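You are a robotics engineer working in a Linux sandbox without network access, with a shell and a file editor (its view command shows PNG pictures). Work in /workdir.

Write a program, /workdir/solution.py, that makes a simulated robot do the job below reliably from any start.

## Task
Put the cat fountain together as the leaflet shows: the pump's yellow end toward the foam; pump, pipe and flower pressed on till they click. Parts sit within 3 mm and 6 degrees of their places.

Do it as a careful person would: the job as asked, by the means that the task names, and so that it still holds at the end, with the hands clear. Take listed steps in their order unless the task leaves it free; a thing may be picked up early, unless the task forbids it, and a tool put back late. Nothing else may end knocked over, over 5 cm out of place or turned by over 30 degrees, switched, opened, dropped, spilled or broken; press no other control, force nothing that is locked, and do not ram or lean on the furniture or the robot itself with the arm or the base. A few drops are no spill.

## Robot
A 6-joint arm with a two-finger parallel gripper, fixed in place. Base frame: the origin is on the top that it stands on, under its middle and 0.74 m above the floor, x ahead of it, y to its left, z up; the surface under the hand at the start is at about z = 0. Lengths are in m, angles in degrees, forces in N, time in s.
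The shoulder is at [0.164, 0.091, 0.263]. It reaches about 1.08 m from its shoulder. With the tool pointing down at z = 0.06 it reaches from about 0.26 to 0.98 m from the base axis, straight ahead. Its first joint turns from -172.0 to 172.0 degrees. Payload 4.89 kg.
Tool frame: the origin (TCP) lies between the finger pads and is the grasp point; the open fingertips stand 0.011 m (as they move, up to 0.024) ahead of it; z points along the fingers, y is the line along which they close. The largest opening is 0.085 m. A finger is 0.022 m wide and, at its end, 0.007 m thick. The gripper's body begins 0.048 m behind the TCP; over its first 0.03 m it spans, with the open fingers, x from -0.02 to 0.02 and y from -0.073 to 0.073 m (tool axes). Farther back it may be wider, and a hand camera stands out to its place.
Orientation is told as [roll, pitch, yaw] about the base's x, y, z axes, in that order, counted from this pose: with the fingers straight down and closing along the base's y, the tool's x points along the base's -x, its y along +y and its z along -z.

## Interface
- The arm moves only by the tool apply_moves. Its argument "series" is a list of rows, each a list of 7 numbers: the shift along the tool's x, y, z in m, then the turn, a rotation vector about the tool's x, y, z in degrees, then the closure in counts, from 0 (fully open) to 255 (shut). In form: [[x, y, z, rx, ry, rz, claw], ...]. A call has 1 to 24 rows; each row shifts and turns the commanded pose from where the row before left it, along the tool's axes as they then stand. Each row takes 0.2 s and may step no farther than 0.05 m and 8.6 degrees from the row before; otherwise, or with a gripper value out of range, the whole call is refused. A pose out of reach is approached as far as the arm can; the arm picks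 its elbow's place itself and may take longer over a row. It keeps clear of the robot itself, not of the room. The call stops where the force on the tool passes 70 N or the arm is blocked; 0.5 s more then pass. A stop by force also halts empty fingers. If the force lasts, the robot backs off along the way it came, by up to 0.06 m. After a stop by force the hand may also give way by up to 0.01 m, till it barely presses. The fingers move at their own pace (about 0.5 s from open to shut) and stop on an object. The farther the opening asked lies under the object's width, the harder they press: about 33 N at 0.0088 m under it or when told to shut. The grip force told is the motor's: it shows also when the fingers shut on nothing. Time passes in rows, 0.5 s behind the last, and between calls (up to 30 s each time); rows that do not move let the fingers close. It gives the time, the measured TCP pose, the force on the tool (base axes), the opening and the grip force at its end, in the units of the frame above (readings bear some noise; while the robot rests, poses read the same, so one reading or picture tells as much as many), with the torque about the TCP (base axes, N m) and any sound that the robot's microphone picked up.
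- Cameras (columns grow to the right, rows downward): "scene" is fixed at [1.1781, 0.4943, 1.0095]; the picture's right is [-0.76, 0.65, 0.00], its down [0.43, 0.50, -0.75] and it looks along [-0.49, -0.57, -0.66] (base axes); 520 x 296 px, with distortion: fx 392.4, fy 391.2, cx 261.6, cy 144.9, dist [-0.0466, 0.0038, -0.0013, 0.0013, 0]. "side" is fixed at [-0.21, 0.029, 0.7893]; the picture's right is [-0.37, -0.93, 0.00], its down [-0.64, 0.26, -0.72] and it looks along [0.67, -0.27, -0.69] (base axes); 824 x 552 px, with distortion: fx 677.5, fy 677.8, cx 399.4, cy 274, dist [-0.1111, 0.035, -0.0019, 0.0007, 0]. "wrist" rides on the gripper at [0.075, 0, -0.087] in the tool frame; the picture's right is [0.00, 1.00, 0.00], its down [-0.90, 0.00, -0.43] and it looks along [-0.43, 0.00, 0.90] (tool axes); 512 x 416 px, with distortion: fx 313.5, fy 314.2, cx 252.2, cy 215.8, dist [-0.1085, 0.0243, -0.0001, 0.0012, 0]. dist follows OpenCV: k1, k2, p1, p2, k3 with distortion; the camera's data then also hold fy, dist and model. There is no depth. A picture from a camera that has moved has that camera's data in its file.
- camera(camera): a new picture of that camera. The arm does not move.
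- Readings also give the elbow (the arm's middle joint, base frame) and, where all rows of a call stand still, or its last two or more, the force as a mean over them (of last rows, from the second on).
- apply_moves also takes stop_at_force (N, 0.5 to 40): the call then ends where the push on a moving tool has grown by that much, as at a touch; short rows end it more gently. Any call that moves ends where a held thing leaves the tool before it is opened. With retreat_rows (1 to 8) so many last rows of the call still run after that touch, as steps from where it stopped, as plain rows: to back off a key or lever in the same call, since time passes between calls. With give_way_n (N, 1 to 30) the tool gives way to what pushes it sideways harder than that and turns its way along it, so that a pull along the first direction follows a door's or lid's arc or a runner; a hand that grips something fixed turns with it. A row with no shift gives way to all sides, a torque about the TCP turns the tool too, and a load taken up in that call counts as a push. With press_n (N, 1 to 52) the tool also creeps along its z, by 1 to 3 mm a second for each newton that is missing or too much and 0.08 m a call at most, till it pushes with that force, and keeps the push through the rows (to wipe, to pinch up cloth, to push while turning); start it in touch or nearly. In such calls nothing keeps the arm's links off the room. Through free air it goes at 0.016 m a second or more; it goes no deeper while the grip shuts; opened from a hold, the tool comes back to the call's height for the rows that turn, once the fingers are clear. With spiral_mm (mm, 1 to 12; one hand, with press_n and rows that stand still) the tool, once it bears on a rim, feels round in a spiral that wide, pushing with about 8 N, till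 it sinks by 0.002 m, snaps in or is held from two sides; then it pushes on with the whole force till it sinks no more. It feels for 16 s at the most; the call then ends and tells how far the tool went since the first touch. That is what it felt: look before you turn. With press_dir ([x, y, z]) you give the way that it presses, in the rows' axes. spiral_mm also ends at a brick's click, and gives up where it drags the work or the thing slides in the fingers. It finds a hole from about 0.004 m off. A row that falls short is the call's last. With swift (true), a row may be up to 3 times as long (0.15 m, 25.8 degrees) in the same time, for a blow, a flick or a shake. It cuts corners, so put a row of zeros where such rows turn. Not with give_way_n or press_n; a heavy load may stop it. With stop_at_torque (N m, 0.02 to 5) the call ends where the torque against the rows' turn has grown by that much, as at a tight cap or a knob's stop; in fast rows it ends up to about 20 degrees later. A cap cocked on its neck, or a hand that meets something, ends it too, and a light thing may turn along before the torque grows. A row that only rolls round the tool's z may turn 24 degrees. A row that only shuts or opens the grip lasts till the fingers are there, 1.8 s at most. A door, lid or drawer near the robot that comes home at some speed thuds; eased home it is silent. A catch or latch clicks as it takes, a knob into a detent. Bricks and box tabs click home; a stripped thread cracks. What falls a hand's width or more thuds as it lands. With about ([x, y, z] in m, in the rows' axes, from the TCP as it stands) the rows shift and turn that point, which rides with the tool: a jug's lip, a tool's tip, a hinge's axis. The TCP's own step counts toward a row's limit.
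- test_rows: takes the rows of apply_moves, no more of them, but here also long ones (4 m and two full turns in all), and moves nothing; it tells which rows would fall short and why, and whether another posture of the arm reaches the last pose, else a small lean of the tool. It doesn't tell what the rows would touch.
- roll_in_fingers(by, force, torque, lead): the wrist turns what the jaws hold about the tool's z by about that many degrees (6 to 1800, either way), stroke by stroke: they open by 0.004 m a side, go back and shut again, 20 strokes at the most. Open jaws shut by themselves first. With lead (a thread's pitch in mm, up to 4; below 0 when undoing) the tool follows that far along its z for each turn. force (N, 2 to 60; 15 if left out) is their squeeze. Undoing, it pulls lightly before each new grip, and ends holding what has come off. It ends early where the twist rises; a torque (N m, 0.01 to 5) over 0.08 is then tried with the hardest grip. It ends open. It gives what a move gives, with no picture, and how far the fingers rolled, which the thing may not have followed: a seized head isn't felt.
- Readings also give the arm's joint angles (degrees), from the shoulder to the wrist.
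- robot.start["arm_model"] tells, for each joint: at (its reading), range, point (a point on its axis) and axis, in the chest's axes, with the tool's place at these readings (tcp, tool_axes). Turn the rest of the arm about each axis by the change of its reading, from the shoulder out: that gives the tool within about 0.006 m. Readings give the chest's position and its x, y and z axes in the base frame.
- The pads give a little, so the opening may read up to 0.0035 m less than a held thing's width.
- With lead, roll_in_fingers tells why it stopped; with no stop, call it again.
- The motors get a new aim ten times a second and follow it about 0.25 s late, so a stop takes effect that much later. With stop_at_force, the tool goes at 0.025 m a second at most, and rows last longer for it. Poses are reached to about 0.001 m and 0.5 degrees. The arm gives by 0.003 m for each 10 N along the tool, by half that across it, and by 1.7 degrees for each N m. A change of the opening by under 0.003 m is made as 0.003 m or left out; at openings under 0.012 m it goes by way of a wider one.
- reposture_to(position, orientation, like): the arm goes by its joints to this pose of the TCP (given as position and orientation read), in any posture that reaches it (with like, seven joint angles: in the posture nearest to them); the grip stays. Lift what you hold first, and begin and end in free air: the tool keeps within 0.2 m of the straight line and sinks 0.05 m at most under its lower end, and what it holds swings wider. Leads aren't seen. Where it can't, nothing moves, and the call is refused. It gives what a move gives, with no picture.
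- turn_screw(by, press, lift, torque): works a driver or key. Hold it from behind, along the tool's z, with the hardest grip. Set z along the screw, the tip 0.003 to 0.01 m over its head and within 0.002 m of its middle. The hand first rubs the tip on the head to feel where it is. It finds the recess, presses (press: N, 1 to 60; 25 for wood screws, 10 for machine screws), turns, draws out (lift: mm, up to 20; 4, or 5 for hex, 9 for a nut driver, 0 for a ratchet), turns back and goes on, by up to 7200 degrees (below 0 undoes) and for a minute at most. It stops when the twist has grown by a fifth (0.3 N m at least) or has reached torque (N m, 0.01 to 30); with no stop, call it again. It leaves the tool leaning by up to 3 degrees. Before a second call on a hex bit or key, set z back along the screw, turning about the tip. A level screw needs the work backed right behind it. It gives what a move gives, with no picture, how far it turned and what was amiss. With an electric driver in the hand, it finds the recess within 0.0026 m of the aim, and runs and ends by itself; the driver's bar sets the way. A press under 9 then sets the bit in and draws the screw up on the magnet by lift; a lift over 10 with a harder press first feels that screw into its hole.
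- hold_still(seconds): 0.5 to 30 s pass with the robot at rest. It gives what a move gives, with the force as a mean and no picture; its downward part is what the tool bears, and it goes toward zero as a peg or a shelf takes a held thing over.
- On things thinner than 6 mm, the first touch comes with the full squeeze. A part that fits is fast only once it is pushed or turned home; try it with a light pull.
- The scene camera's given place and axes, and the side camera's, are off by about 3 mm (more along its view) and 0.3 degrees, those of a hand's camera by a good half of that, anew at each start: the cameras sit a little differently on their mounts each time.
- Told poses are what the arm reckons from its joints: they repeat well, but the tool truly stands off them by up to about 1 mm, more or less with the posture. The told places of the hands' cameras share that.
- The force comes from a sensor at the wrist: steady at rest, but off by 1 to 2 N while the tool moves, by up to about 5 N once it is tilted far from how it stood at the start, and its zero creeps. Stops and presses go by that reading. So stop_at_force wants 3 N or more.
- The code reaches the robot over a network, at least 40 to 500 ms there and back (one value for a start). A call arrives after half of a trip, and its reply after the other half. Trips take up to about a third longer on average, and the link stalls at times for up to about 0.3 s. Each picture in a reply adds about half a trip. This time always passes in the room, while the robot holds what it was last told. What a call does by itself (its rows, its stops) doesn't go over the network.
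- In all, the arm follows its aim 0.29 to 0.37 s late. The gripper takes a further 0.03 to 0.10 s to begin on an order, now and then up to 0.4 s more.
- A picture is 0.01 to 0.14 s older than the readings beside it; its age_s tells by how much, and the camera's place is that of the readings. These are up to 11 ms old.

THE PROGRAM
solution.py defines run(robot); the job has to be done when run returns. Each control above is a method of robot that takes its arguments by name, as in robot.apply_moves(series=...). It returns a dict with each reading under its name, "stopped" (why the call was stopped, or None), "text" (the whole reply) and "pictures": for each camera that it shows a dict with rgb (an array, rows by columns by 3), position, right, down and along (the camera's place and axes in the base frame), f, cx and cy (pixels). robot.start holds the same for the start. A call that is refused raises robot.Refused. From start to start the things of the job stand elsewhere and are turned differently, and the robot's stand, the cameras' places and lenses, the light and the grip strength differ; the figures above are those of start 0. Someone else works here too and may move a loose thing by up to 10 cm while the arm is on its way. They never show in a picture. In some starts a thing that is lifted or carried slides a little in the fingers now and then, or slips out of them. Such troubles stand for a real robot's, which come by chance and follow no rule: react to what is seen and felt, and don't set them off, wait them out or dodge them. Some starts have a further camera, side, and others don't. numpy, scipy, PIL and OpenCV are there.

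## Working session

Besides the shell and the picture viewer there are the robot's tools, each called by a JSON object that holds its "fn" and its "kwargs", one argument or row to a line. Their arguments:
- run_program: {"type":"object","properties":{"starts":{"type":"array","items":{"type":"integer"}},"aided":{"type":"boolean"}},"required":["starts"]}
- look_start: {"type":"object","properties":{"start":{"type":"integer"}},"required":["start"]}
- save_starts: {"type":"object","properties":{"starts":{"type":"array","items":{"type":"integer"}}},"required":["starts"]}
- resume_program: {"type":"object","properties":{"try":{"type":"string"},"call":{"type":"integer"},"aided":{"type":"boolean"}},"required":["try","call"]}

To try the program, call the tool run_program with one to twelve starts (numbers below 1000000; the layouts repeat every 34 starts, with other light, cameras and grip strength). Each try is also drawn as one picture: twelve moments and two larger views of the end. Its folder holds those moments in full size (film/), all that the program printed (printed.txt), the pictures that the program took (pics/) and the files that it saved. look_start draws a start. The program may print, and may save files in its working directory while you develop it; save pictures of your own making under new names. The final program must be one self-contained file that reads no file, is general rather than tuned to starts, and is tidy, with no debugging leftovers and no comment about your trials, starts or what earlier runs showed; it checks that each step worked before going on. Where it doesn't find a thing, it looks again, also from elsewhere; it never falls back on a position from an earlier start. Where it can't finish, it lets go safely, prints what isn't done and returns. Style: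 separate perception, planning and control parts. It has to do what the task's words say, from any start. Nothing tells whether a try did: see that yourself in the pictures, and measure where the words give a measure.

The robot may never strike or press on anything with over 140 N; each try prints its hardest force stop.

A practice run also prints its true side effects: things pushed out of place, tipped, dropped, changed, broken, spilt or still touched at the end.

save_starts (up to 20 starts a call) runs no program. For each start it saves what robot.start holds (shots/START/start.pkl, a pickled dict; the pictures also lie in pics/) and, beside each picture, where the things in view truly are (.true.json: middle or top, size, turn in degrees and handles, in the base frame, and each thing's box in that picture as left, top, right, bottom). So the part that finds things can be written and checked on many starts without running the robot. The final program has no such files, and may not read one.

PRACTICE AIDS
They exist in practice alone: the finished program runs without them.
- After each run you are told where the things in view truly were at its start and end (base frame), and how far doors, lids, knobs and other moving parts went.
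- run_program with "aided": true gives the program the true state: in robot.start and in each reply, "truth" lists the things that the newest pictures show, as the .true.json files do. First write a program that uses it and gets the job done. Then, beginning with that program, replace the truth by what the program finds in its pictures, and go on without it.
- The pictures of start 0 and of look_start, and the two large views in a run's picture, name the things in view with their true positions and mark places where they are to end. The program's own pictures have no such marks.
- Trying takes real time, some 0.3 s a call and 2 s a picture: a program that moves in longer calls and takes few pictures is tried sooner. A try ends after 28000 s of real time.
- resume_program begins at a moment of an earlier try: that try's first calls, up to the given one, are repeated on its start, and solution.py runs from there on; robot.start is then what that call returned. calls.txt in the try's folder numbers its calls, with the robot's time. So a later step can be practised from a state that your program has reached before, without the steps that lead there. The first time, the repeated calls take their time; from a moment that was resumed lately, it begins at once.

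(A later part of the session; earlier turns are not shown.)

```bash
cd /workdir/dev && cat src/a3_fit.py src/a4a_find.py
```

```text
# ======================================================================================
# Perception: pictures and edge fitting
# ======================================================================================

def ramp(values, start, end):
    return np.clip((values - start) / (end - start), 0.0, 1.0)


def surroundings(channel):
    """The median over a wide patch round each pixel."""
    coarse = ndimage.median_filter(channel[4::8, 4::8], 13, mode="reflect")
    return cv2.resize(coarse, channel.shape[::-1])


def colour_maps(rgb):
    """How well each pixel fits each colour, judged against the beige of the table."""
    logs = np.log(rgb + 6)
    red, blue, light = logs[..., 0] - logs[..., 1], logs[..., 2] - logs[..., 1], logs[..., 1]
    table = (red > 0) & (red < 0.22) & (blue > -0.42) & (blue < -0.11) & (light > 3.8)
    usual = [np.median(channel[table]) for channel in (red, blue, light)] if table.mean() > 0.05 else (0.09, -0.24, 5.0)
    red, blue, light = red - usual[0], blue - usual[1], light - usual[2]
    red_around, blue_around = surroundings(red), surroundings(blue)
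    neutral = ramp(red, -0.3, -0.2) * ramp(light, -1.5, -1.0)
    grey = ramp(blue - blue_around, 0.03, 0.08) * neutral
    glaring = ramp(blue, 0.08, 0.14) * ramp(light, 0.35, 0.05)  # black plastic that mirrors a lamp
    return [ramp(red, -0.14, -0.3) * ramp(blue, 0.5, 0.38),
            ramp(blue, 0.28, 0.42) * ramp(red, -0.1, -0.2),
            ramp(blue, -0.06, -0.15) * ramp(blue - 0.5 * light, -0.12, -0.3) * ramp(red + 0.15 * blue, 0.2, 0.1),
            ramp(red, -0.03, -0.1) * ramp(blue, 0.2, 0.1) * ramp(red, -0.4, -0.3),
            np.maximum(ramp(light, -0.2, -0.6), glaring) * ramp(red, -0.4, -0.25),
            ramp(blue, 0.03, 0.1) * neutral,
            grey,
            np.maximum(grey, ramp(light - surroundings(light), -0.2, -0.5)),
            ramp(np.hypot(red - red_around, np.maximum(blue - blue_around, 0.4 * (blue_around - blue))), 0.12, 0.06)
            * ramp(np.hypot(red_around, 0.5 * blue_around), 0.16, 0.11)]


def vivid(rgb):
    """The picture with its hues made stronger, so that grey stands out on beige."""
    logs = np.log(cv2.GaussianBlur(rgb, (0, 0), 0.7) + 20)
    return rgb + 200 * (logs - logs.mean(axis=2, keepdims=True))


def told_camera(picture):
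    axes = np.column_stack([picture["right"], picture["down"], picture["along"]])
    return pose(Rotation.from_matrix(axes).as_matrix(), picture["position"])


class View:
    """A picture and its camera's pose. The hand camera's also knows where the hand was."""

    def __init__(self, picture, camera, tool=None, opening=None):
        self.camera, self.tool, self.opening = camera, tool, opening
        self.focal = np.array([picture["f"], picture.get("fy", picture["f"])])
        self.centre = np.array([picture["cx"], picture["cy"]])
        self.lens = np.array(picture.get("dist", np.zeros(5)), float)
        self.rgb = np.asarray(picture["rgb"], np.float32)
        self.size = np.array(self.rgb.shape[1::-1])
        self.vivid = vivid(self.rgb)
        smooth = cv2.GaussianBlur(self.vivid, (0, 0), 0.8)
        self.slopes = [cv2.Sobel(smooth, cv2.CV_32F, dx, 1 - dx, scale=0.125) for dx in (1, 0)]
        steepness = np.sqrt((self.slopes[0] ** 2 + self.slopes[1] ** 2).mean(axis=2))
        self.grain = max(0.4, float(np.percentile(steepness, 40)))

    @cached_property
    def colours(self):
        return colour_maps(cv2.GaussianBlur(self.rgb, (0, 0), 0.7))

    def blockers(self, solids=()):
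        """These solids of the room, and the hand if the camera rides on it, in the camera's frame."""
        to_camera = inverse(self.camera)
        hand = [] if self.tool is None else [solid.at(self.tool) for solid in hand_solids(self.opening)]
        return [solid.at(to_camera) for solid in hand + list(solids)]

    def pixels(self, points):
        """Where points given in the camera's frame show."""
        flat = np.clip(points[..., :2] / np.maximum(points[..., 2:], 1e-6), -1.5, 1.5)
        x, y = flat[..., 0], flat[..., 1]
        k1, k2, p1, p2, k3 = self.lens
        r2 = x * x + y * y
        gain = 1 + r2 * (k1 + r2 * (k2 + r2 * k3))
        bent = np.stack([x * gain + 2 * p1 * x * y + p2 * (r2 + 2 * x * x),
                         y * gain + p1 * (r2 + 2 * y * y) + 2 * p2 * x * y], axis=-1)
        return self.centre + self.focal * bent

    def project(self, points):
        return self.pixels(moved(inverse(self.camera), points))

    def contains(self, pixels, margin=2):
        return ((pixels >= margin) & (pixels <= self.size - 1 - margin)).all(axis=-1)


def lookup(image, pixels):
    return cv2.remap(image, pixels.astype(np.float32), None, cv2.INTER_LINEAR, borderMode=cv2.BORDER_REPLICATE)


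# A shape in a view: place(x) is its pose in the camera's frame for the unknowns x,
# and the blockers are solids in that frame which may stand in the way.
Sight = namedtuple("Sight", "view shape place blockers")
Fit = namedtuple("Fit", "x score count")


class EdgeScan:
    """Edge strength across every visible sample, and how the unknowns would move it."""

    STEP = 0.5

    def __init__(self, sights, x, sigma, reach):
        self.offsets = np.arange(-reach, reach + 0.01, self.STEP)
        scans = [self._scan(sight, x, sigma) for sight in sights]
        self.strength, self.slope, self.weight = (np.concatenate(column) for column in zip(*scans))
        before, middle, after = self.strength[:, :-2], self.strength[:, 1:-1], self.strength[:, 2:]
        self.peaks = np.where((middle > before) & (middle >= after), middle, 0.0)
        bend = np.minimum(before - 2 * middle + after, -1e-9)
        self.peak_at = self.offsets[1:-1] + self.STEP * np.clip(0.5 * (before - after) / bend, -0.5, 0.5)

    def _scan(self, sight, x, sigma):
        view, place = sight.view, sight.place(x)
        index, points = sight.shape.visible(place, sight.blockers)
        pixels = view.pixels(moved(place, points))
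        inside = view.contains(pixels)
        samples, points, pixels = sight.shape.samples[index[inside]], points[inside], pixels[inside]
        if not len(points):
            return np.zeros((0, len(self.offsets))), np.zeros((0, len(x))), np.zeros(0)
        along = unit(view.pixels(moved(place, points + 1e-4 * samples[:, 3:6])) - pixels)
        across = np.c_[-along[:, 1], along[:, 0]]
        slope = np.column_stack([
            ((view.pixels(moved(sight.place(x + 0.01 * step), points)) - pixels) * across).sum(axis=1) / 0.01
            for step in np.diag(sigma)])
        line = pixels[:, None] + self.offsets[None, :, None] * across[:, None]
        gx, gy = (sum(lookup(image, line + side * along[:, None]) for side in (-1.0, 0.0, 1.0)) / 3
                  for image in view.slopes)
        normal = gx * across[:, :1, None] + gy * across[:, 1:, None]
        tangent = gx * along[:, :1, None] + gy * along[:, 1:, None]
        steep = np.sqrt(np.maximum(0.0, (normal ** 2 - 2 * tangent ** 2).mean(axis=2)))
        steep[normal.sum(axis=2) * samples[:, 13:14] > 0] *= 0.25
        steep = np.maximum(0.0, steep - view.grain)
        return steep / (steep + 2.0 + 2 * view.grain), slope, samples[:, 14]

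    def guesses(self, start, keep=6):
        """The best of many trial steps (in units of sigma), spread over the prior."""
        trials = start + np.random.default_rng(0).uniform(-2, 2, (2500, len(start)))
        some = np.linspace(0, len(self.weight) - 1, min(400, len(self.weight))).astype(int)
        width = self.offsets[-1] / 8 / self.STEP
        broad = ndimage.gaussian_filter1d(ndimage.maximum_filter1d(self.strength[some], int(width) + 1), width / 2)
        at = np.rint((trials @ self.slope[some].T - self.offsets[0]) / self.STEP).astype(int)
        within = (at >= 0) & (at < len(self.offsets))
        scores = (broad[np.arange(len(some)), np.clip(at, 0, len(self.offsets) - 1)] * within) @ self.weight[some]
        return trials[np.argsort(-scores)[:keep]]

    def _match(self, step, width):
        miss = self.peak_at - (self.slope @ step)[:, None]
        merit = self.peaks * np.exp(-0.5 * (miss / width) ** 2)
        rows, best = np.arange(len(merit)), merit.argmax(axis=1)
        return miss[rows, best], merit[rows, best] * self.weight

    def settle(self, step, prior, widths, slack):
        """Robust least squares from a first step; gives the step and its score."""
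        for width in widths:
            miss, merit = self._match(step, width * slack)
            merit = 0.3 * merit / slack ** 2
            stiffness = self.slope.T @ (self.slope * merit[:, None]) + np.eye(len(step))
            step = step + np.linalg.solve(stiffness, self.slope.T @ (merit * miss) + prior - step)
        return step, self._match(step, 0.8 * slack)[1].sum() / self.weight.sum()


def fit_edges(sights, sigma, reach=16.0, slack=1.0):
    """The unknowns x, expected within sigma of zero, that best lay the shapes on the pictures.

    Edges are sought up to reach pixels away, and may miss the shapes by about slack pixels.
    """
    sigma, x = np.asarray(sigma, float), np.zeros(len(sigma))
    for stage, span in enumerate((reach, 5.0 * slack, 3.0 * slack)):
        scan = EdgeScan(sights, x, sigma, span)
        if len(scan.weight) < 12:
            return Fit(0 * x, 0.0, 0)
        prior, steps, widths = -x / sigma, [0 * x], (1.5, 1.0, 0.8, 0.7, 0.7)
        if stage == 0 and reach > 5 * slack:
            steps, widths = steps + list(scan.guesses(prior)), (3.0, 2.5, 2.0) + widths
        results = [scan.settle(step, prior, widths, slack) for step in steps]
        step, score = max(results, key=lambda result: result[1] - 0.002 * ((result[0] - prior) ** 2).sum())
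        x = x + step * sigma
    return Fit(x, score, len(scan.weight))


# ======================================================================================
# Perception: finding things
# ======================================================================================

Found = namedtuple("Found", "pose score")
LYING = (0.005, 0.005, 0.0004, 0.2, 0.2, 6.0)


def colour_match(means):
    return np.prod([0.2 + 0.8 * mean for mean in means], axis=0)


def colours_seen(view, shape, where, solids=()):
    """How well the picture has the shape's colours at this pose, from 0.2 or less up to 1."""
    means, blockers = [], view.blockers(solids)
    if shape.turned:
        where = where @ turn(Z, heading(-(inverse(where) @ view.camera)[:2, 3]))
    for colour, spots in shape.patches(where):
        points = moved(inverse(view.camera) @ where, spots)
        pixels = view.pixels(points)
        shows = view.contains(pixels) & ~np.any([solid.hides(points) for solid in blockers] or [False], axis=0)
        means.append(lookup(view.colours[colour], pixels[None, shows]).mean() if shows.any() else 0.6)
    return float(colour_match(means))


def refit(view, shape, guess, sigma, solids=(), pivot=None, reach=12.0, slack=1.0):
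    """The pose near the guess that fits the picture; sigma is told along and about the pivot's axes."""
    pivot = pose(position=guess[:3, 3]) if pivot is None else pivot
    before, after = inverse(view.camera) @ pivot, inverse(pivot) @ guess
    sight = Sight(view, shape, lambda x: before @ nudge(x) @ after, view.blockers(solids))
    fit = fit_edges([sight], sigma, reach, slack)
    return Found(pivot @ nudge(fit.x) @ after, fit.score)


def share_seen(view, shape, where, solids=()):
    """How much of a shape's outline at this pose is in the picture and not hidden."""
    place = inverse(view.camera) @ where
    points = shape.visible(place, view.blockers(solids))[1]
    return view.contains(view.pixels(moved(place, points))).sum() / max(1, len(shape.visible(place)[0]))


def plainness(view, shape, where, solids=()):
    """How far the colours, and the share of the outline that shows, bear out a fit."""
    return min(1.0, share_seen(view, shape, where, solids) / 0.6) * colours_seen(view, shape, where, solids)


def recognise(view, shape, guess, sigma, solids=(), pivot=None, reach=12.0):
    """As refit, but the score also counts the colours, and how much of the shape shows."""
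    where, score = refit(view, shape, guess, sigma, solids, pivot, reach, 1.5 if shape.turned else 1.0)
    return Found(where, score * plainness(view, shape, where, solids))


class Overhead:
    """A picture redrawn on level planes as if seen from above, to slide the shapes over."""

    DIRECTIONS, UNSEEN = 8, 0.3

    def __init__(self, view, centre, half_width, cell, solids=()):
        self.view, self.cell, self.solids, self.layers = view, cell, solids, {}
        steps = np.arange(-half_width, half_width, 4 * cell)
        points = np.stack(np.meshgrid(centre[0] + steps, centre[1] + steps, [0.02]), axis=-1).reshape(-1, 3)
        seen = moved(inverse(view.camera), points)
        shows = view.contains(view.pixels(seen)) & (seen[:, 2] > 0)
        low, high = (points[shows].min(axis=0), points[shows].max(axis=0)) if shows.any() else (points[0], points[0])
        self.xs, self.ys = (np.arange(low[axis], high[axis] + 2 * cell, cell) for axis in (0, 1))
        columns, rows = np.meshgrid(*(np.arange(0.0, size, 4) + 1.5 for size in view.size))
        rays = np.stack([columns, rows], axis=-1).reshape(-1, 1, 2)
        lens = np.array([[view.focal[0], 0, view.centre[0]], [0, view.focal[1], view.centre[1]], [0, 0, 1]])
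        rays = np.c_[cv2.undistortPoints(rays, lens, view.lens)[:, 0], np.ones(len(rays))]
        rays *= (view.camera[2, 3] / np.maximum(-rays @ view.camera[2, :3], 0.05))[:, None]
        hidden = np.any([solid.hides(rays) for solid in view.blockers(solids)] or [np.zeros(len(rays))], axis=0)
        self.open = cv2.resize(1 - hidden.reshape(rows.shape).astype(np.float32), tuple(map(int, view.size)))

    def layer(self, z):
        """Maps of the edges by direction, and of the colours, on the plane nearest to this height."""
        level = round(z / (2 * self.cell))
        if level not in self.layers:
            points = np.stack(np.meshgrid(self.xs, self.ys, [level * 2 * self.cell]), axis=-1)[:, :, 0]
            pixels = self.view.project(points)
            shows = (self.view.contains(pixels, 3) & (lookup(self.open, pixels) > 0.9)).astype(np.float32)
            image = cv2.GaussianBlur(lookup(self.view.vivid, pixels), (0, 0), 0.8)
            gx, gy = (cv2.Sobel(image, cv2.CV_32F, dx, 1 - dx, scale=0.125) for dx in (1, 0))
            xx, xy, yy = ((a * b).mean(axis=2) for a, b in ((gx, gx), (gx, gy), (gy, gy)))
            edges = []
            for angle in np.arange(self.DIRECTIONS) * 2 * np.pi / self.DIRECTIONS:
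                normal = (xx + yy) / 2 - float(np.cos(angle)) * (xx - yy) / 2 - float(np.sin(angle)) * xy
                steep = np.maximum(0, np.sqrt(np.maximum(0, 5 * normal - 4 * (xx + yy))) - self.view.grain)
                edges.append(cv2.GaussianBlur(steep / (steep + 2.0 + 2 * self.view.grain), (0, 0), 0.9))
            edges = [edge - 0.5 * across for edge, across in zip(edges, np.roll(edges, self.DIRECTIONS // 2, axis=0))]
            colours = [lookup(colour, pixels) for colour in self.view.colours]
            self.layers[level] = [shows * (chart - self.UNSEEN / 2) for chart in edges + colours]
        return self.layers[level]

    def _mean(self, points, charts):
        """For every cell, the mean of the charts at these offsets from it."""
        total = np.zeros((len(self.ys), len(self.xs)), np.float32)
        height, width = total.shape
        for (x, y, z), chart in zip(points, charts):
            dx, dy = round(x / self.cell), round(y / self.cell)
            if abs(dx) < width and abs(dy) < height:
                total[max(0, -dy):height - max(0, dy), max(0, -dx):width - max(0, dx)] += \
                    self.layer(z)[chart][max(0, dy):height + min(0, dy), max(0, dx):width + min(0, dx)]
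        return total / len(points) + self.UNSEEN / 2

    def candidates(self, kind, rest, count):
        """The likeliest poses of a kind that lies in this rest pose."""
        index, points = kind.shape.visible(POINTING_DOWN @ shift(z=-0.6) @ rest)
        samples = kind.shape.samples[index]
        some = np.searchsorted(np.cumsum(samples[:, 14]), (np.arange(64) + 0.5) / 64 * samples[:, 14].sum())
        radius = np.linalg.norm(moved(rest, points)[:, :2], axis=1).max()
        period = kind.period if rest[2, 2] > 0.99 else 360
        yaws = np.linspace(0, period, int(period / np.clip(np.degrees(2.5 * self.cell / radius), 3, 12)), False)
        scores = []
        for yaw in yaws:
            place = turn(Z, yaw) @ rest
            along = samples[some, 3:6] @ place[:3, :3].T
            charts = np.rint(heading(along.T) / 180 * self.DIRECTIONS).astype(int) % self.DIRECTIONS
            colours = [self._mean(moved(place, spots), [self.DIRECTIONS + colour] * len(spots))
                       for colour, spots in kind.shape.patches(rest)]
            scores.append(self._mean(moved(place, points[some]), charts) * colour_match(colours))
        scores = np.array(scores)
        peaks = np.argwhere((scores == ndimage.maximum_filter(scores, (5, 9, 9), mode=("wrap", "nearest", "nearest")))
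                            & (scores > max(0.05, 0.5 * scores.max())))
        peaks = peaks[np.argsort(-scores[tuple(peaks.T)])[:count]]
        return [flat_pose(self.xs[x], self.ys[y], yaws[yaw]) @ rest for yaw, y, x in peaks]

    def find(self, kind, count=4, rests=None):
        """Sightings of a kind on the table, the best first."""
        found = []
        for rest in rests or kind.rests[:1]:
            for guess in self.candidates(kind, rest, count):
                sigma = np.array(LYING) * (self.cell / 0.003, self.cell / 0.003, 1, 1, 1, 0.7)
                found.append(recognise(self.view, kind.shape, guess, sigma, self.solids, guess @ inverse(rest), 8.0))
        return sorted(found, key=lambda sighting: -sighting.score)
```

```bash
cd /workdir/dev && cat src/a4b_eye.py
```

```text
# ======================================================================================
# Perception: the record of the room
# ======================================================================================

class Room:
    """What is known of the things on the table, and of the one in the hand."""

    def __init__(self, bowl, leaflet):
        self.bowl, self.leaflet = bowl, leaflet
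        self.loose, self.seated = [], {}
        self.held, self.hold = None, None
        self.fallen = set()
        self.berth = 0.012  # the extra distance that is kept from the leaflet

    def rests(self, kind):
        """The ways in which a kind may lie now."""
        return kind.rests + (kind.tumbles if kind in self.fallen else [])

    def fountain(self):
        return [self.bowl] + list(self.seated.values())

    def move_fountain(self, bowl_pose):
        before, self.bowl.pose = inverse(self.bowl.pose), levelled(bowl_pose)
        for thing in self.seated.values():
            thing.pose = self.bowl.pose @ before @ thing.pose

    def seat(self, step):
        """Where a step's part belongs: square with the bowl, and centred by the part that takes it."""
        seat = self.bowl.pose @ step.seat
        for base in STEPS:
            if base.name == step.base:
                seat[:2, 3] = (self.seated[base.name].pose @ inverse(base.seat) @ step.seat)[:2, 3]
        return seat

    def is_seat(self, step, where):
        """Whether a step's part at this pose is in its place, or only lacks the press that makes it click."""
        error = inverse(nearest_variant(step.kind, self.bowl.pose @ step.seat, where)) @ where
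        points = outline_points(step.kind)
        rise = (moved(error, points) - points)[:, 2].max()
        return (np.linalg.norm(error[:2, 3]) < 0.0028 and turn_between(error, np.eye(4)) < 5
                and rise < (0.0045 if step.kind.knob else 0.0035))

    def missing(self):
        """The kinds of the parts whose places are not known."""
        kinds = [step.kind for step in STEPS if step.name not in self.seated]
        for thing in self.loose + ([self.held] if self.held else []):
            kinds.remove(thing.kind)
        return kinds

    def fixtures(self):
        """The leaflet, the wall behind it and the wall of the corner to its left."""
        walls = Solid.box((-3, 0.08, 0), (3, 1, 3)), Solid.box((-3, -3, 0), (-0.72, 1, 3))
        return ([solid.at(self.leaflet.pose, self.berth) for solid in LEAFLET.shape.solids]
                + [wall.at(self.leaflet.pose) for wall in walls])

    def obstacles(self, but=None):
        solids = self.fixtures() + [solid for thing in self.fountain() if thing is not but for solid in thing.solids()]
        return solids + [solid.at(thing.pose, 0.004) for thing in self.loose if thing is not but
                         for solid in thing.kind.shape.solids]

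    def screens(self, but=None):
        """The solids that can hide something."""
        things = [self.leaflet] + self.fountain() + self.loose + ([self.held] if self.held else [])
        return STAND + [solid for thing in things if thing is not but for solid in thing.solids()]

    def cells(self, size):
        """Points of the table in front of the leaflet, as far as the arm reaches."""
        grid = np.array(list(itertools.product(np.arange(-0.56, 0.57, size), np.arange(-0.7, 0.01, size), [0.0])))
        grid = moved(self.leaflet.pose, grid)
        radius = np.linalg.norm(grid[:, :2] - SHOULDER[:2], axis=1)
        return grid[(radius > 0.17) & (radius < 1.08)]

    def spots(self):
        """Places to put a part down: well inside the table."""
        cells = self.cells(0.05)
        x, y, _ = moved(inverse(self.leaflet.pose), cells).T
        return cells[(np.abs(x) < 0.34) & (y > -0.61) & (y < -0.15), :2]

    def has_space_for(self, thing, but=None):
        """Whether a thing could lie there: on the table, and not where another one is."""
        x, y = (inverse(self.leaflet.pose) @ thing.pose)[:2, 3]
        footprint = moved(thing.pose, outline_points(thing.kind))[:, :2]
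        points = np.array([(*point, z, 0.0) for point in footprint for z in (0.002, 0.006)])
        others = [solid for other in self.fountain() + self.loose if other is not but for solid in other.solids()]
        return abs(x) < 0.65 and -0.8 < y < 0.08 and Bodies(STAND + others).gap(points) > -0.0015

    def admit(self, sightings):
        """Records the best of these (score, thing) pairs for the parts that are missing; tells if all were clear."""
        clear = True
        for score, thing in sorted(sightings, key=lambda sighting: -sighting[0] / sighting[1].kind.plain):
            if score > thing.kind.plain and thing.kind in self.missing() and self.has_space_for(thing):
                self.loose.append(thing)
                clear = clear and score > thing.kind.plain + 0.13
        return clear


def find_landmarks(views):
    """The bowl and the leaflet that stands behind it, as things; None if either does not show."""
    bowls = [found for view in views for found in Overhead(view, (0.3, 0.0), 1.0, 0.004, STAND).find(BOWL)]
    bowl = max(bowls, key=lambda found: found.score, default=Found(np.eye(4), 0.0))
    leaflet = Found(np.eye(4), 0.0)
    for view in views:
        for found in Overhead(view, bowl.pose[:2, 3], 0.9, 0.008).find(LEAFLET, 10):
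            x, y = (inverse(found.pose) @ bowl.pose)[:2, 3]
            if abs(x) < 0.5 and -0.7 < y < -0.12 and inverse(found.pose)[1, 3] < -0.25 and found.score > leaflet.score:
                leaflet = found
    log("landmarks", bowl.score, leaflet.score, off_truth(BOWL, bowl.pose))  #dev
    if bowl.score < 0.22 or leaflet.score < 0.3:
        return None
    return Thing(BOWL, levelled(bowl.pose)), Thing(LEAFLET, levelled(leaflet.pose))


def calibrate(views, thing, solids):
    """How the hand camera's place is to be corrected, and a thing's pose, from views all round the thing."""
    def sight(view):
        return Sight(view, thing.kind.shape,
                     lambda x: inverse(view.camera @ nudge(x[3:])) @ thing.pose @ flat_pose(*x[:3]),
                     view.blockers(solids))

    fit = fit_edges([sight(view) for view in views], (0.003, 0.003, 1.5, 0.002, 0.002, 0.002, 0.2, 0.2, 0.2), 10.0)
    return nudge(fit.x[3:]), Found(thing.pose @ flat_pose(*fit.x[:3]), fit.score)


def measure_leaflet(views, room):
    """The leaflet's pose from pictures that each show a piece of its outline."""
    def sight(view):
        return Sight(view, LEAFLET.shape, lambda x: inverse(view.camera) @ room.leaflet.pose @ flat_pose(*x),
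                     view.blockers(room.screens(room.leaflet)))

    fit = fit_edges([sight(view) for view in views], (0.01, 0.01, 1.0), 24.0, 1.5)
    log("leaflet", fit.x * (1e3, 1e3, 1), fit.score, fit.count)  #dev
    return room.leaflet.pose @ flat_pose(*fit.x) if fit.score > 0.6 and fit.count > 30 else room.leaflet.pose


def spot_parts(view, room, centre):
    """Sightings of the missing parts round a point, as (score, thing) pairs."""
    overhead = Overhead(view, centre, 0.45, 0.002, room.screens())
    sightings = [(found.score, Thing(kind, found.pose)) for kind in set(room.missing())
                 for found in overhead.find(kind, 4, room.rests(kind))]
    log("spot", [(t.kind.name, round(float(s), 2), off_truth(t.kind, t.pose)) for s, t in sightings if s > 0.75 * t.kind.plain])  #dev
    return sightings


def spot_perched(view, room, kind, perch):
    """Sightings of a fallen part on or against another thing, as (score, thing) pairs."""
    overhead = Overhead(view, perch.pose[:2, 3], perch.kind.radius + 0.07, 0.002, STAND)
    twins = [thing for thing in room.fountain() + room.loose if thing.kind is kind]
    sightings = []
    for rest, height in itertools.product(room.rests(kind), (0.006, 0.055, 0.07) if perch is room.bowl else [0.008]):
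        for guess in overhead.candidates(kind.anywhere, raised(rest, height), 2 + len(twins)):
            found = measure_perched(view, room, Thing(kind, guess), 0.016)
            if all(distance(found.pose, twin.pose) > 0.014 for twin in twins):
                sightings.append((found.score, Thing(kind, found.pose, perched=True)))
    log("perched", perch.kind.name, [(round(float(s), 2), off_truth(kind, t.pose), round(t.pose[2, 3] * 1e3), round(angle_between(t.pose[:3, 2], Z))) for s, t in sorted(sightings, key=lambda p: -p[0])[:4]])  #dev
    return sightings


def measure_perched(view, room, thing, doubt):
    """As measure_askew, but the score also counts the colours, and how much of the part shows."""
    screens = STAND + (room.bowl.solids() if thing.pose[2, 3] < 0.05 else [])
    where, score = measure_askew(view, thing, screens, doubt)
    return Found(where, score * plainness(view, thing.kind.anywhere.shape, where, screens))


def measure_lying(view, room, thing):
    """A loose part's pose from a close picture. Nearby fits compete, as it may have been nudged or turned."""
    if thing.perched:
        log("lying perched", measure_perched(view, room, thing, 0.006).score, off_truth(thing.kind, measure_perched(view, room, thing, 0.006).pose))  #dev
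        return measure_perched(view, room, thing, 0.006)
    kind, screens = thing.kind, room.screens(thing)
    best = recognise(view, kind.shape, thing.pose, LYING, screens)
    rests = room.rests(kind) if best.score < 0.5 or kind in room.fallen else [kind.rest_like(thing.pose)]
    for found in Overhead(view, thing.pose[:2, 3], 0.16, 0.0015, screens).find(kind, 3, rests):
        possible = distance(found.pose, thing.pose) < 0.13 and room.has_space_for(Thing(kind, found.pose), thing)
        if possible and found.score > best.score + 0.05:
            best = Found(nearest_variant(kind, found.pose, thing.pose), found.score)
    log("lying", kind.name, best.score, off_truth(kind, best.pose), distance(best.pose, thing.pose) * 1e3)  #dev
    return best


def measure_held(view, room, expected):
    """The pose of the part in the fingers, and whether it has slid from where it is expected.

    Depth is hard to see, so each freer account has to earn its freedom by a better fit.
    """
    thing, closing = room.held, view.tool[:3, 1]
    shape = thing.kind.shape
    if thing.kind.soft:
        across = abs(closing @ expected[:3, 1]) > 0.7
        shape = foam_shape(width=view.opening) if across else foam_shape(thickness=view.opening)
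    level = unit(cross(closing, -Z))
    pads = moved(view.tool, (0.0, 0.0, tip_reach(room.hold.width) - PAD))
    pivot = pose(np.column_stack([level, closing, cross(level, closing)]), pads)
    swing = 0.03 if thing.kind.large else 0.08
    accounts = (((0.001, 0.0007, 0.0004, 0.3, 0.6, 0.6), 9.0, 0.0),      # held fast
                ((0.0007, 0.0007, 0.0004, 0.3, 4.0, 0.6), 24.0, swing),  # swung about the line of the jaws
                ((0.0007, 0.0007, 0.0004, 0.3, 0.6, 5.0), 20.0, 0.06),   # twisted about the vertical
                ((0.0007, 0.0007, 0.005, 0.4, 1.0, 4.0), 30.0, 0.07),    # sagged under its weight
                ((0.004, 0.001, 0.005, 1.5, 8.0, 4.0), 30.0, 0.15))      # pushed askew
    screens = room.screens(thing)
    fits = [refit(view, shape, expected, sigma, screens, pivot, reach, 1.6) for sigma, reach, _ in accounts]
    best = int(np.argmax([found.score - handicap for found, (*_, handicap) in zip(fits, accounts)]))
    if fits[best].score < 0.35:
        guesses = [pivot @ turn(Y, angle) @ inverse(pivot) @ expected for angle in range(-90, 91, 10)]
        swung = max((refit(view, shape, guess, (0.004, 0.0007, 0.004, 0.4, 4.0, 1.0), screens, pivot, 30.0, 1.6)
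                     for guess in guesses), key=lambda found: found.score * share_seen(view, shape, found.pose, screens))
        log("far swing", swung.score, fits[best].score, (inverse(pivot) @ swung.pose @ inverse(expected) @ pivot)[:3, 3] * 1e3, rotation_vector(inverse(pivot) @ swung.pose @ inverse(expected) @ pivot))  #dev
        if swung.score > max(0.35, fits[best].score + 0.15):
            return swung, True
    c = inverse(pivot) @ fits[best].pose @ inverse(expected) @ pivot  #dev
    log("held", thing.kind.name, ["fast", "slid-swung", "slid-twist", "slid-sag", "slid-free"][best], c[:3, 3] * 1e3, rotation_vector(c), np.array([f.score for f in fits]))  #dev
    return fits[best], best > 0


def measure_fountain(view, room, guess, rough=False):
    """The bowl's pose, judged by all that is in it too; None where too little of it shows.

    A mere strip of the rim is easily mixed up with its own highlight, so that only trims a good guess.
    """
    before = inverse(view.camera) @ guess
    change = guess @ inverse(room.bowl.pose)

    def sight(thing):
        after = inverse(room.bowl.pose) @ thing.pose
        others = [solid.at(change) for other in room.fountain() if other is not thing for solid in other.solids()]
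        others += room.held.solids() if room.held else []
        return Sight(view, thing.kind.shape, lambda x: before @ flat_pose(*x) @ after, view.blockers(others))

    sights = [sight(thing) for thing in room.fountain()]
    fit = fit_edges(sights, (0.0007, 0.0007, 0.3, 0.0003), 4.0)
    if rough or fit.count > 250:
        fit = fit_edges(sights, (0.003, 0.003, 1.5, 0.0003), 12.0)
    log("fountain", fit.x * [1e3, 1e3, 1, 1e3], fit.score, fit.count, off_truth(BOWL, guess @ flat_pose(*fit.x[:3])))  #dev
    return Found(guess @ flat_pose(*fit.x[:3]), fit.score) if fit.count >= 70 else None


def find_fountain(view, room):
    """The bowl's pose after it has been moved; None if it does not show."""
    cover = room.seated.get("dish", room.bowl)
    rest = shift(z=cover.pose[2, 3])
    overhead = Overhead(view, cover.pose[:2, 3], 0.25, 0.002, room.held.solids() if room.held else [])
    guesses = [levelled(guess) @ turn(Z, yaw) for guess in overhead.candidates(cover.kind, rest, 3) for yaw in (0, 180)]
    found = [measure_fountain(view, room, guess, True) for guess in guesses if turn_between(guess, room.bowl.pose) < 90]
    return max(filter(None, found), default=None,
               key=lambda sighting: sighting.score + 0.15 * (distance(sighting.pose, room.bowl.pose) < 0.008))


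def measure_flat(view, room, thing, seat):
    """The pose of a part that lies flat on its seat."""
    sigma = (0.0015, 0.0015, 0.0003, 0.1, 0.1, min(5.0, np.degrees(0.0025 / thing.kind.radius)))
    where, score = refit(view, thing.kind.shape, seat, sigma, room.screens(thing), reach=16.0, slack=1.3)
    return Found(raised(levelled(where), seat[2, 3]), score)


def measure_askew(view, thing, screens, doubt=0.006):
    """The pose of a part that may lean on something, with its edges up to about this far higher or lower."""
    middle = shift(*thing.kind.shape.samples[:, :3].mean(axis=0))
    lean = min(20.0, np.degrees(doubt / thing.kind.radius))
    level_axes = np.eye(3)[np.argsort(np.abs(thing.pose[2, :3]))[:2]]
    guesses = [thing.pose] + [thing.pose @ middle @ turn(axis, angle) @ inverse(middle)
                              for axis in level_axes for angle in (lean, -lean)]
    sigma = (0.003, 0.003, doubt / 3, lean / 3, lean / 3, 4.0)
    return max((refit(view, thing.kind.shape, guess, sigma, screens, pose(position=(guess @ middle)[:3, 3]), 16.0, 1.3)
                for guess in guesses), key=lambda found: found.score)
```

```bash
cd /workdir/dev && cat src/a5_plan.py src/a6_tasks.py
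```

```text
# ======================================================================================
# Planning: the arm and the room
# ======================================================================================

SHOULDER = np.array([0.06, 0.0, 0.2631])
UPPER_ARM, FOREARM, SIDE_STEP, WRIST_LINK, HAND_LENGTH = 0.425, 0.392, 0.134, 0.1, 0.242
JOINTS_LOW = np.array([-168.0, -30.0, 10.0, -60.0, 20.0, -171.0])
JOINTS_HIGH = np.array([168.0, 108.0, 157.5, 268.0, 160.0, 171.0])
TABLE = Solid.box((-3, -3, -1), (3, 3, 0))
STAND = [Solid.box((-0.125, -0.22, 0.07), (0.148, 0.122, 0.1)), Solid.drum(0.12, 0.0, 0.07),
         Solid.drum(0.075, 0.1, 0.2).at(shift(0.06))]
POLE = Solid.drum(0.03, 0.1, 1.2).at(shift(-0.08, -0.168))
ROW_LENGTH, ROW_TURN = 0.04, 7.5


def cross(a, b):
    return np.array([a[1] * b[2] - a[2] * b[1], a[2] * b[0] - a[0] * b[2], a[0] * b[1] - a[1] * b[0]])


def joints_for(tool):
    """The elbow-up joint angles for a tool pose, or None."""
    ahead = tool[:3, 2]
    wrist = tool[:3, 3] - HAND_LENGTH * ahead - SHOULDER
    radius = np.hypot(wrist[0], wrist[1])
    if radius < SIDE_STEP + 0.01:
        return None
    pan = np.arctan2(wrist[1], wrist[0]) - np.arcsin(SIDE_STEP / radius)
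    out, side = np.array([np.cos(pan), np.sin(pan), 0.0]), np.array([-np.sin(pan), np.cos(pan), 0.0])
    link = unit(cross(ahead, side))
    far, high = (wrist - WRIST_LINK * link) @ out, wrist[2] - WRIST_LINK * link[2]
    cosine = (far ** 2 + high ** 2 - UPPER_ARM ** 2 - FOREARM ** 2) / (2 * UPPER_ARM * FOREARM)
    if abs(cosine) > 1:
        return None
    elbow = np.arccos(cosine)
    lift = np.arctan2(far, high) - np.arctan2(FOREARM * np.sin(elbow), UPPER_ARM + FOREARM * cosine)
    pitch = lift + elbow + np.pi / 2 - np.arctan2(link @ out, link[2])
    roll = np.arctan2(cross(tool[:3, 0], link) @ ahead, -link @ tool[:3, 0])
    return np.degrees([pan, lift, elbow, pitch, np.arccos(np.clip(ahead @ side, -1, 1)), roll])


def balls(start, end, radius, count):
    return np.c_[np.linspace(start, end, count), np.full(count, radius)]


def posture(joints):
    """The tool's pose, and the shoulder with the upper arm, the forearm and the wrist as balls."""
    pan, lift, elbow, pitch, swing, roll = np.radians(joints)
    out, side = np.array([np.cos(pan), np.sin(pan), 0.0]), np.array([-np.sin(pan), np.cos(pan), 0.0])
    upper, lower, link = (out * np.sin(angle) + Z * np.cos(angle)
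                          for angle in (lift, lift + elbow, lift + elbow + np.pi / 2 - pitch))
    bend = SHOULDER + UPPER_ARM * upper
    end = bend + FOREARM * lower
    wrist = end + SIDE_STEP * side + WRIST_LINK * link
    ahead = side * np.cos(swing) + cross(side, link) * np.sin(swing)
    x = -link * np.cos(roll) - cross(ahead, link) * np.sin(roll)
    tool = pose(np.column_stack([x, cross(ahead, x), ahead]), wrist + HAND_LENGTH * ahead)
    near = np.vstack([balls(SHOULDER, SHOULDER + 0.16 * side, 0.06, 4), balls(SHOULDER - 0.1 * Z, SHOULDER, 0.06, 3),
                      balls(SHOULDER + 0.138 * side, bend + 0.138 * side, 0.052, 9)])
    middle = np.vstack([balls(bend, bend + 0.138 * side, 0.06, 4),
                        balls(bend + 0.015 * side, end + 0.015 * side, 0.076, 9)])
    far = np.vstack([balls(end - 0.013 * side, end + 0.127 * side, 0.042, 4),
                     balls(wrist - 0.11 * link, wrist + 0.01 * link, 0.042, 4),
                     balls(wrist - 0.02 * ahead, wrist + 0.07 * ahead, 0.042, 3)])
    return tool, near, middle, far


class Bodies:
    """Many solids, to be measured against many balls at once."""

    def __init__(self, solids):
        self.normals = np.vstack([solid.normals for solid in solids])
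        self.offsets = np.concatenate([solid.offsets for solid in solids])
        self.firsts = np.cumsum([0] + [len(solid.offsets) for solid in solids[:-1]])

    def gap(self, rows):
        gaps = np.maximum.reduceat(self.normals @ rows[:, :3].T - self.offsets[:, None], self.firsts)
        return float((gaps.min(axis=0) - rows[:, 3]).min())


def straight(start, goal, length=ROW_LENGTH):
    """Poses along the straight line to the goal, one for each row."""
    count = int(np.ceil(max(distance(start, goal) / length, turn_between(start, goal) / ROW_TURN, 1)))
    return [between(start, goal, (index + 1) / count) for index in range(count)]


class Space:
    """Where the hand can be among some solids, at one opening and with what it holds."""

    STAND, POLE = Bodies(STAND), Bodies([POLE])

    def __init__(self, solids, opening, load=np.zeros((0, 3))):
        self.room = Bodies([TABLE] + solids)
        self.hand = np.vstack([hand_balls(opening), np.c_[load, np.zeros(len(load))]])

    def clearance(self, tool):
        """The gap to the room; below zero also where the arm cannot take this pose."""
        joints = joints_for(tool)
        if joints is None:
            return -1.0
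        slack = 0.02 * min((joints - JOINTS_LOW).min(), (JOINTS_HIGH - joints).min())
        _, near, middle, far = posture(joints)
        hand = np.c_[moved(tool, self.hand[:, :3]), self.hand[:, 3]]
        outer = np.vstack([hand, far])
        own = min((spatial.distance.cdist(outer[:, :3], near[:, :3]) - outer[:, 3:] - near[:, 3]).min(),
                  self.STAND.gap(outer), self.POLE.gap(np.vstack([outer, middle, near])))
        thick = hand[:, 3] > 0
        return min(slack, 5 * (own - 0.014), self.room.gap(hand[~thick]),
                   self.room.gap(np.vstack([hand[thick], far, middle])) - 0.008)

    def least_clearance(self, start, goal):
        least = self.clearance(start)
        for tool in straight(start, goal, 0.012):
            if least < 0:
                break
            least = min(least, self.clearance(tool))
        return least

    def _sweep(self, first, last, needed):
        """The poses of a move by the joints, one for each row, or None if it comes too close."""
        rough = [posture(joints)[0] for joints in np.linspace(first, last, 9)]
        rows = 8 * max(max(distance(a, b) / ROW_LENGTH, turn_between(a, b) / ROW_TURN) for a, b in zip(rough, rough[1:]))
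        tools = [posture(joints)[0] for joints in np.linspace(first, last, 2 * int(rows + 1) + 1)[1:]]
        if all(self.clearance(tool) >= needed(tool) for tool in tools[3::4] + tools):
            return tools[1::2]
        return None

    def route(self, start, goal):
        """A clear way to the goal, as direct as may be, or None."""
        return self._route(start, goal, 0.025) or self._route(start, goal, 0.008)

    def _route(self, start, goal, margin):
        ends = [(end, self.clearance(end) - 0.002) for end in (start, goal)]
        if ends[0][1] < -0.9 or ends[1][1] < -0.002:
            return None

        def needed(tool):
            return min([margin] + [gap + 0.15 * distance(tool, end) for end, gap in ends])

        stops = [start, goal] + [via for via in detours(start) + detours(goal) if self.clearance(via) >= needed(via)]
        joints = [joints_for(stop) for stop in stops]
        lengths = np.array([[0.02 + distance(a, b) + turn_between(a, b) / 900 for a in stops] for b in stops])
        sweeps = {}
        while True:
            before = csgraph.dijkstra(lengths, indices=0, return_predecessors=True)[1]
            if before[1] < 0:
                return None
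            legs = [(before[1], 1)]
            while legs[0][0] != 0:
                legs.insert(0, (before[legs[0][0]], legs[0][0]))
            for a, b in legs:
                sweeps[a, b] = sweeps.get((a, b)) or self._sweep(joints[a], joints[b], needed)
                if not sweeps[a, b]:
                    lengths[a, b] = 0
                    break
            else:
                return [tool for leg in legs for tool in sweeps[leg]]


def detours(tool):
    """Poses by which to leave or reach a tight one: higher up, farther back, aside, or upright at an easy radius."""
    vias = [raised(tool, height) for height in (0.04, 0.09, 0.15)] + [tool @ shift(z=-back) for back in (0.05, 0.12)]
    vias += [shift(x, y, z) @ tool for x, y in circle(0.07, 6) for z in (0.01, 0.05)]
    joints = joints_for(tool)
    for lift, elbow in ((10.0, 122.0), (0.0, 112.0), (25.0, 85.0)):
        vias.append(posture([np.clip(joints[0], -90, 90), lift, elbow, lift + elbow, 90.0, joints[5]])[0])
    return vias


# ======================================================================================
# Planning: holds, stopovers and viewpoints
# ======================================================================================

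BACK_OFF, STEEPEST = 0.04, 66.0
Grip = namedtuple("Grip", "cost opening")
Transfer = namedtuple("Transfer", "cost hold target opening")


def tilt(tool):
    return angle_between(tool[:3, 2], -Z)


def lifted(tool):
    """Just clear of the table, and back the way that the hand came."""
    return raised(tool, 0.012) @ shift(z=-0.02)


def hover_height(kind, seat):
    """How far over its seat a part is measured before it goes in."""
    return max(kind.entry + 0.025, 0.095 - seat[2, 3])


def rise_from(room, thing):
    """How far a part has to go straight up to be out of the bowl; None for one on the table."""
    inside = (np.abs((inverse(room.bowl.pose) @ thing.pose)[:2, 3]) < (0.1, 0.075)).all()
    return hover_height(thing.kind, thing.pose) if inside else None


class Site:
    """A part at one pose among other solids: how the hand can take it there, or leave it."""

    def __init__(self, kind, where, solids, rise=None, spares=(0.018, 0.012, 0.007), open_side=np.zeros(3)):
        self.where, self.rise, self.spares, self.open_side = where, rise, spares, open_side
        self.solids, self.own = solids, Thing(kind, where).solids()
        self.spaces, self.grips = {}, {}

    def _fits(self, hold, opening):
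        if opening not in self.spaces:
            self.spaces[opening] = Space(self.solids + self.own, opening), Space(self.solids, opening)
        beside, holding = self.spaces[opening]
        tool = self.where @ hold.tool
        shut = tool @ shift(z=tip_reach(hold.width) - tip_reach(opening))
        return (beside.least_clearance(shut, tool @ shift(z=-BACK_OFF)) > 0.001
                and holding.least_clearance(tool, raised(tool, self.rise) if self.rise else lifted(tool)) > 0.001)

    def grip(self, hold):
        """The widest opening that fits for this hold and what it costs, or None."""
        if id(hold) not in self.grips:
            tool, grip = self.where @ hold.tool, None
            if tilt(tool) < STEEPEST and self._fits(hold, hold.width + self.spares[-1]):
                spare = next(spare for spare in self.spares if self._fits(hold, hold.width + spare))
                _, _, elbow, _, _, roll = joints_for(tool)
                strain = max(0.0, 1 - elbow / 20) + 0.2 * (roll / 170) ** 4
                cost = (tilt(tool) / 45) ** 2 + 40 * (self.spares[0] - spare) + strain
                grip = Grip(cost + 0.3 * max(0.0, -tool[:3, 0] @ self.open_side), hold.width + spare)
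            self.grips[id(hold)] = grip
        return self.grips[id(hold)]


def from_above(holds, poses):
    """The holds in which the hand comes from above on a part in one of these poses."""
    return [hold for hold in holds if any(tilt(where @ hold.tool) < STEEPEST for where in poses)]


def best_transfer(holds, source, targets, limit=np.inf):
    """The cheapest way to take a part from one site to one of some others, or None."""
    def least_cost(hold, site):
        return hold.cost + (tilt(source.where @ hold.tool) / 45) ** 2 + 1.5 * (tilt(site.where @ hold.tool) / 45) ** 2

    best = None
    for least, hold, site in sorted(((least_cost(hold, site), hold, site) for hold in holds for site in targets),
                                    key=lambda option: option[0]):
        if least >= (best.cost if best else limit):
            break
        take = source.grip(hold)
        leave = take and site.grip(hold)
        if leave:
            swing = abs(joints_for(source.where @ hold.tool)[5] - joints_for(site.where @ hold.tool)[5])
            cost = hold.cost + take.cost + 1.5 * leave.cost + swing / 900
            if cost < (best.cost if best else limit):
                best = Transfer(cost, hold, site.where, take.opening)
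    return best


def stopovers(kind, rest, source, solids, spots):
    """Sites on the bare table where a part can be put down in this rest pose, the handiest first."""
    room = Bodies(solids + STAND)
    points = outline_points(kind)
    places = []
    for spot, yaw in itertools.product(spots, range(0, 360, 30)):
        where = flat_pose(*spot, yaw) @ rest
        gap = room.gap(np.c_[moved(where, points), np.zeros(len(points))])
        if gap > 0.02:
            awkward = abs(np.linalg.norm(spot - SHOULDER[:2]) - 0.55)
            places.append((distance(source, where) + 2 * awkward - 3 * min(gap, 0.08), len(places), where))
    return [Site(kind, where, solids, spares=(0.012, 0.007)) for *_, where in sorted(places)]


def resting_sites(room, kind, place):
    """Sites to put a part down: this place if it is a free one on the table, then others near it, then any rest."""
    rest, solids = kind.rest_like(place), room.obstacles()
    if abs(place[2, 3] - rest[2, 3]) < 0.0025 and room.has_space_for(Thing(kind, place)):
        yield Site(kind, place, solids, spares=(0.012, 0.007))
    for rest in [rest] + kind.rests + kind.tumbles:
        yield from stopovers(kind, rest, place, solids, room.spots())


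def seat_site(room, step, where, solids):
    """A seat as a site. The camera sees it best from the side away from the bowl's middle."""
    outward = unit(room.bowl.pose[:3, :2] @ step.seat[:2, 3])
    return Site(step.kind, where, solids, hover_height(step.kind, where), (0.01, 0.006), outward)


def plan_transfer(room, thing, step, banned):
    """How to bring a part to its seat, and True; where no one hold does it well, to a stopover, and False."""
    kind, solids = thing.kind, room.obstacles(thing)
    holds = [hold for hold in kind.holds
             if all(turn_between(thing.pose @ hold.tool, tool) > 12 or distance(thing.pose @ hold.tool, tool) > 0.011
                    for tool in banned)]
    source = Site(kind, thing.pose, solids, rise_from(room, thing))
    seats = [seat_site(room, step, where, solids) for where in variants(kind, room.seat(step))]
    direct = best_transfer(holds, source, seats)
    if direct and direct.cost < kind.fair_cost:
        return direct, True
    takers = [hold for hold in holds if source.grip(hold)]
    givers = [hold for hold in holds if any(site.grip(hold) for site in seats)]
    sites = stopovers(kind, kind.rests[0], thing.pose, solids, room.spots())[:150] if takers and givers else []
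    setters = from_above(takers, kind.rests[:1])
    for limit, site in itertools.product((kind.fair_cost, direct.cost - 0.5 if direct else np.inf), sites):
        first = best_transfer(setters, source, [site])
        if first and best_transfer(givers, site, seats, limit):
            return first, False
    if sites and not direct:
        return plan_righting(kind, takers, source, seats + sites[:24], solids, room.spots()), False
    return direct, True


def plan_righting(kind, takers, source, goals, solids, spots):
    """A first move for a tumbled part: to more room, or half way over, so that the next one can set it upright."""
    for rest in [kind.rest_like(source.where)] + kind.tumbles:
        setters = from_above(takers, variants(kind, rest))
        righters = from_above(from_above(kind.holds, [rest]), kind.rests)
        for site in stopovers(kind, rest, source.where, solids, spots)[:60] if setters and righters else []:
            twins = [Site(kind, where, solids, spares=site.spares) for where in variants(kind, site.where)]
            first = best_transfer(setters, source, twins)
            if first and best_transfer(righters, site, goals):
                return first
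    return None


def plan_lift(space, tool, rise):
    """The way up from a pick: out of the bowl, or, where there is room, above all that lies about."""
    if rise:
        return straight(tool, raised(tool, rise), 0.006)
    tops = [raised(lifted(tool), height) for height in (0.045, 0.025)]
    top = next((top for top in tops if space.least_clearance(lifted(tool), top) > 0.004), None)
    way = straight(tool, raised(tool, 0.012), 0.006) + [lifted(tool)]
    return way if top is None else way + straight(lifted(tool), top, 0.025)


def plan_retreat(space, tool):
    """The way out of close quarters: back along the fingers, or upward where that is barred."""
    goals = [tool @ shift(z=-BACK_OFF), raised(tool, BACK_OFF), tool]
    return max(goals, key=lambda goal: min(space.clearance(goal), 0.002))


def plan_peek(space, kind, where, hold):
    """The tool's pose over the bowl. A part as wide as the bowl is held aside, lest it hide the bowl from the camera."""
    tool = where @ hold.tool
    camera = (hold.tool @ CAMERA_MOUNT)[:3, 3] * (1, 1, 0)
    overhang = (outline_points(kind) @ unit(camera)).max() - np.linalg.norm(camera)
    aside = where @ shift(*(-unit(camera) * (0.016 + 0.8 * max(0.0, overhang)))) @ hold.tool
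    return aside if kind.radius > 0.09 and space.least_clearance(aside, tool) > 0.003 else tool


def plan_release(hold, sites):
    """The first of these sites at which a part held this way can be let go, and the opening for it."""
    for site in sites:
        grip = site.grip(hold)
        if grip:
            return site.where, grip.opening
    return None, None


def plan_press(room, thing):
    """The most upright pose in which the shut fingertips rest on a part's top, or None."""
    space = Space(room.obstacles(thing), 0.0)
    top = moved(thing.pose, (0.0, 0.0, thing.kind.knob))
    for lean in (0, 8, -8, 16, -16, 25, -25):
        tools = [flat_pose(*top[:2], yaw, top[2]) @ turn(Y, lean) @ POINTING_DOWN @ shift(z=-tip_reach(0.0))
                 for yaw in range(0, 360, 30)]
        tools = [tool for tool in tools if space.least_clearance(tool, raised(tool, 0.03)) > 0.003]
        if tools:
            return min(tools, key=lambda tool: abs(joints_for(tool)[5]))
    return None


def free_space(room, opening):
    """Where the hand can go, with what it holds."""
    if not room.held:
        return Space(room.obstacles(), opening)
    return Space(room.obstacles(), room.hold.width, moved(inverse(room.hold.tool), outline_points(room.held.kind)))


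def viewpoints(room, space, tool, point, span, subject=None, unlike=()):
    """Tool poses whose camera sees a point from this far, the best first: near the tool, and unlike some others."""
    joints, screens, options = joints_for(tool), room.screens(subject), []
    for yaw, lean in itertools.product(range(0, 360, 30), (0, 25, -20, 45)):
        option = flat_pose(*point[:2], yaw, point[2]) @ turn(Y, lean) @ POINTING_DOWN @ inverse(CAMERA_MOUNT @ shift(z=span))
        if space.clearance(option) > 0.03:
            to_camera = inverse(option @ CAMERA_MOUNT)
            hidden = any(solid.at(to_camera).hides(moved(to_camera, [point]))[0] for solid in screens)
            alike = sum(max(0.0, 100 - turn_between(option, other)) / 30 for other in unlike)
            cost = abs(lean - 10) / 60 + 3 * hidden + alike + np.abs(joints_for(option) - joints).max() / 200
            options.append((cost, len(options), option))
    return [option for *_, option in sorted(options)]


class Coverage:
    """Which parts of the table are still to be looked at, those near a point first."""

    def __init__(self, room, near, spread):
        self.room, self.cells = room, room.cells(0.04)
        self.wanted = np.exp(-np.linalg.norm(self.cells[:, :2] - near[:2], axis=1) / spread)
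        self.apart = spatial.distance.cdist(self.cells, self.cells)

    def next_point(self, span):
        """Where to look from this far, or None when all has been seen."""
        if (self.wanted > 0).mean() < 0.03:
            return None
        index = np.argmax(np.exp(-(2 * self.apart / span) ** 2) @ self.wanted * (0.3 + (self.wanted > 0)))
        self.wanted[self.apart[index] < 0.2 * span] = 0
        return self.cells[index] + 0.03 * Z

    def cover(self, view, span):
        seen = moved(inverse(view.camera), self.cells)
        screens = STAND + self.room.leaflet.solids()
        hidden = np.any([solid.hides(seen) for solid in view.blockers(screens)], axis=0)
        self.wanted[view.contains(view.pixels(seen), 35) & (seen[:, 2] < 1.45 * span) & ~hidden] = 0
```

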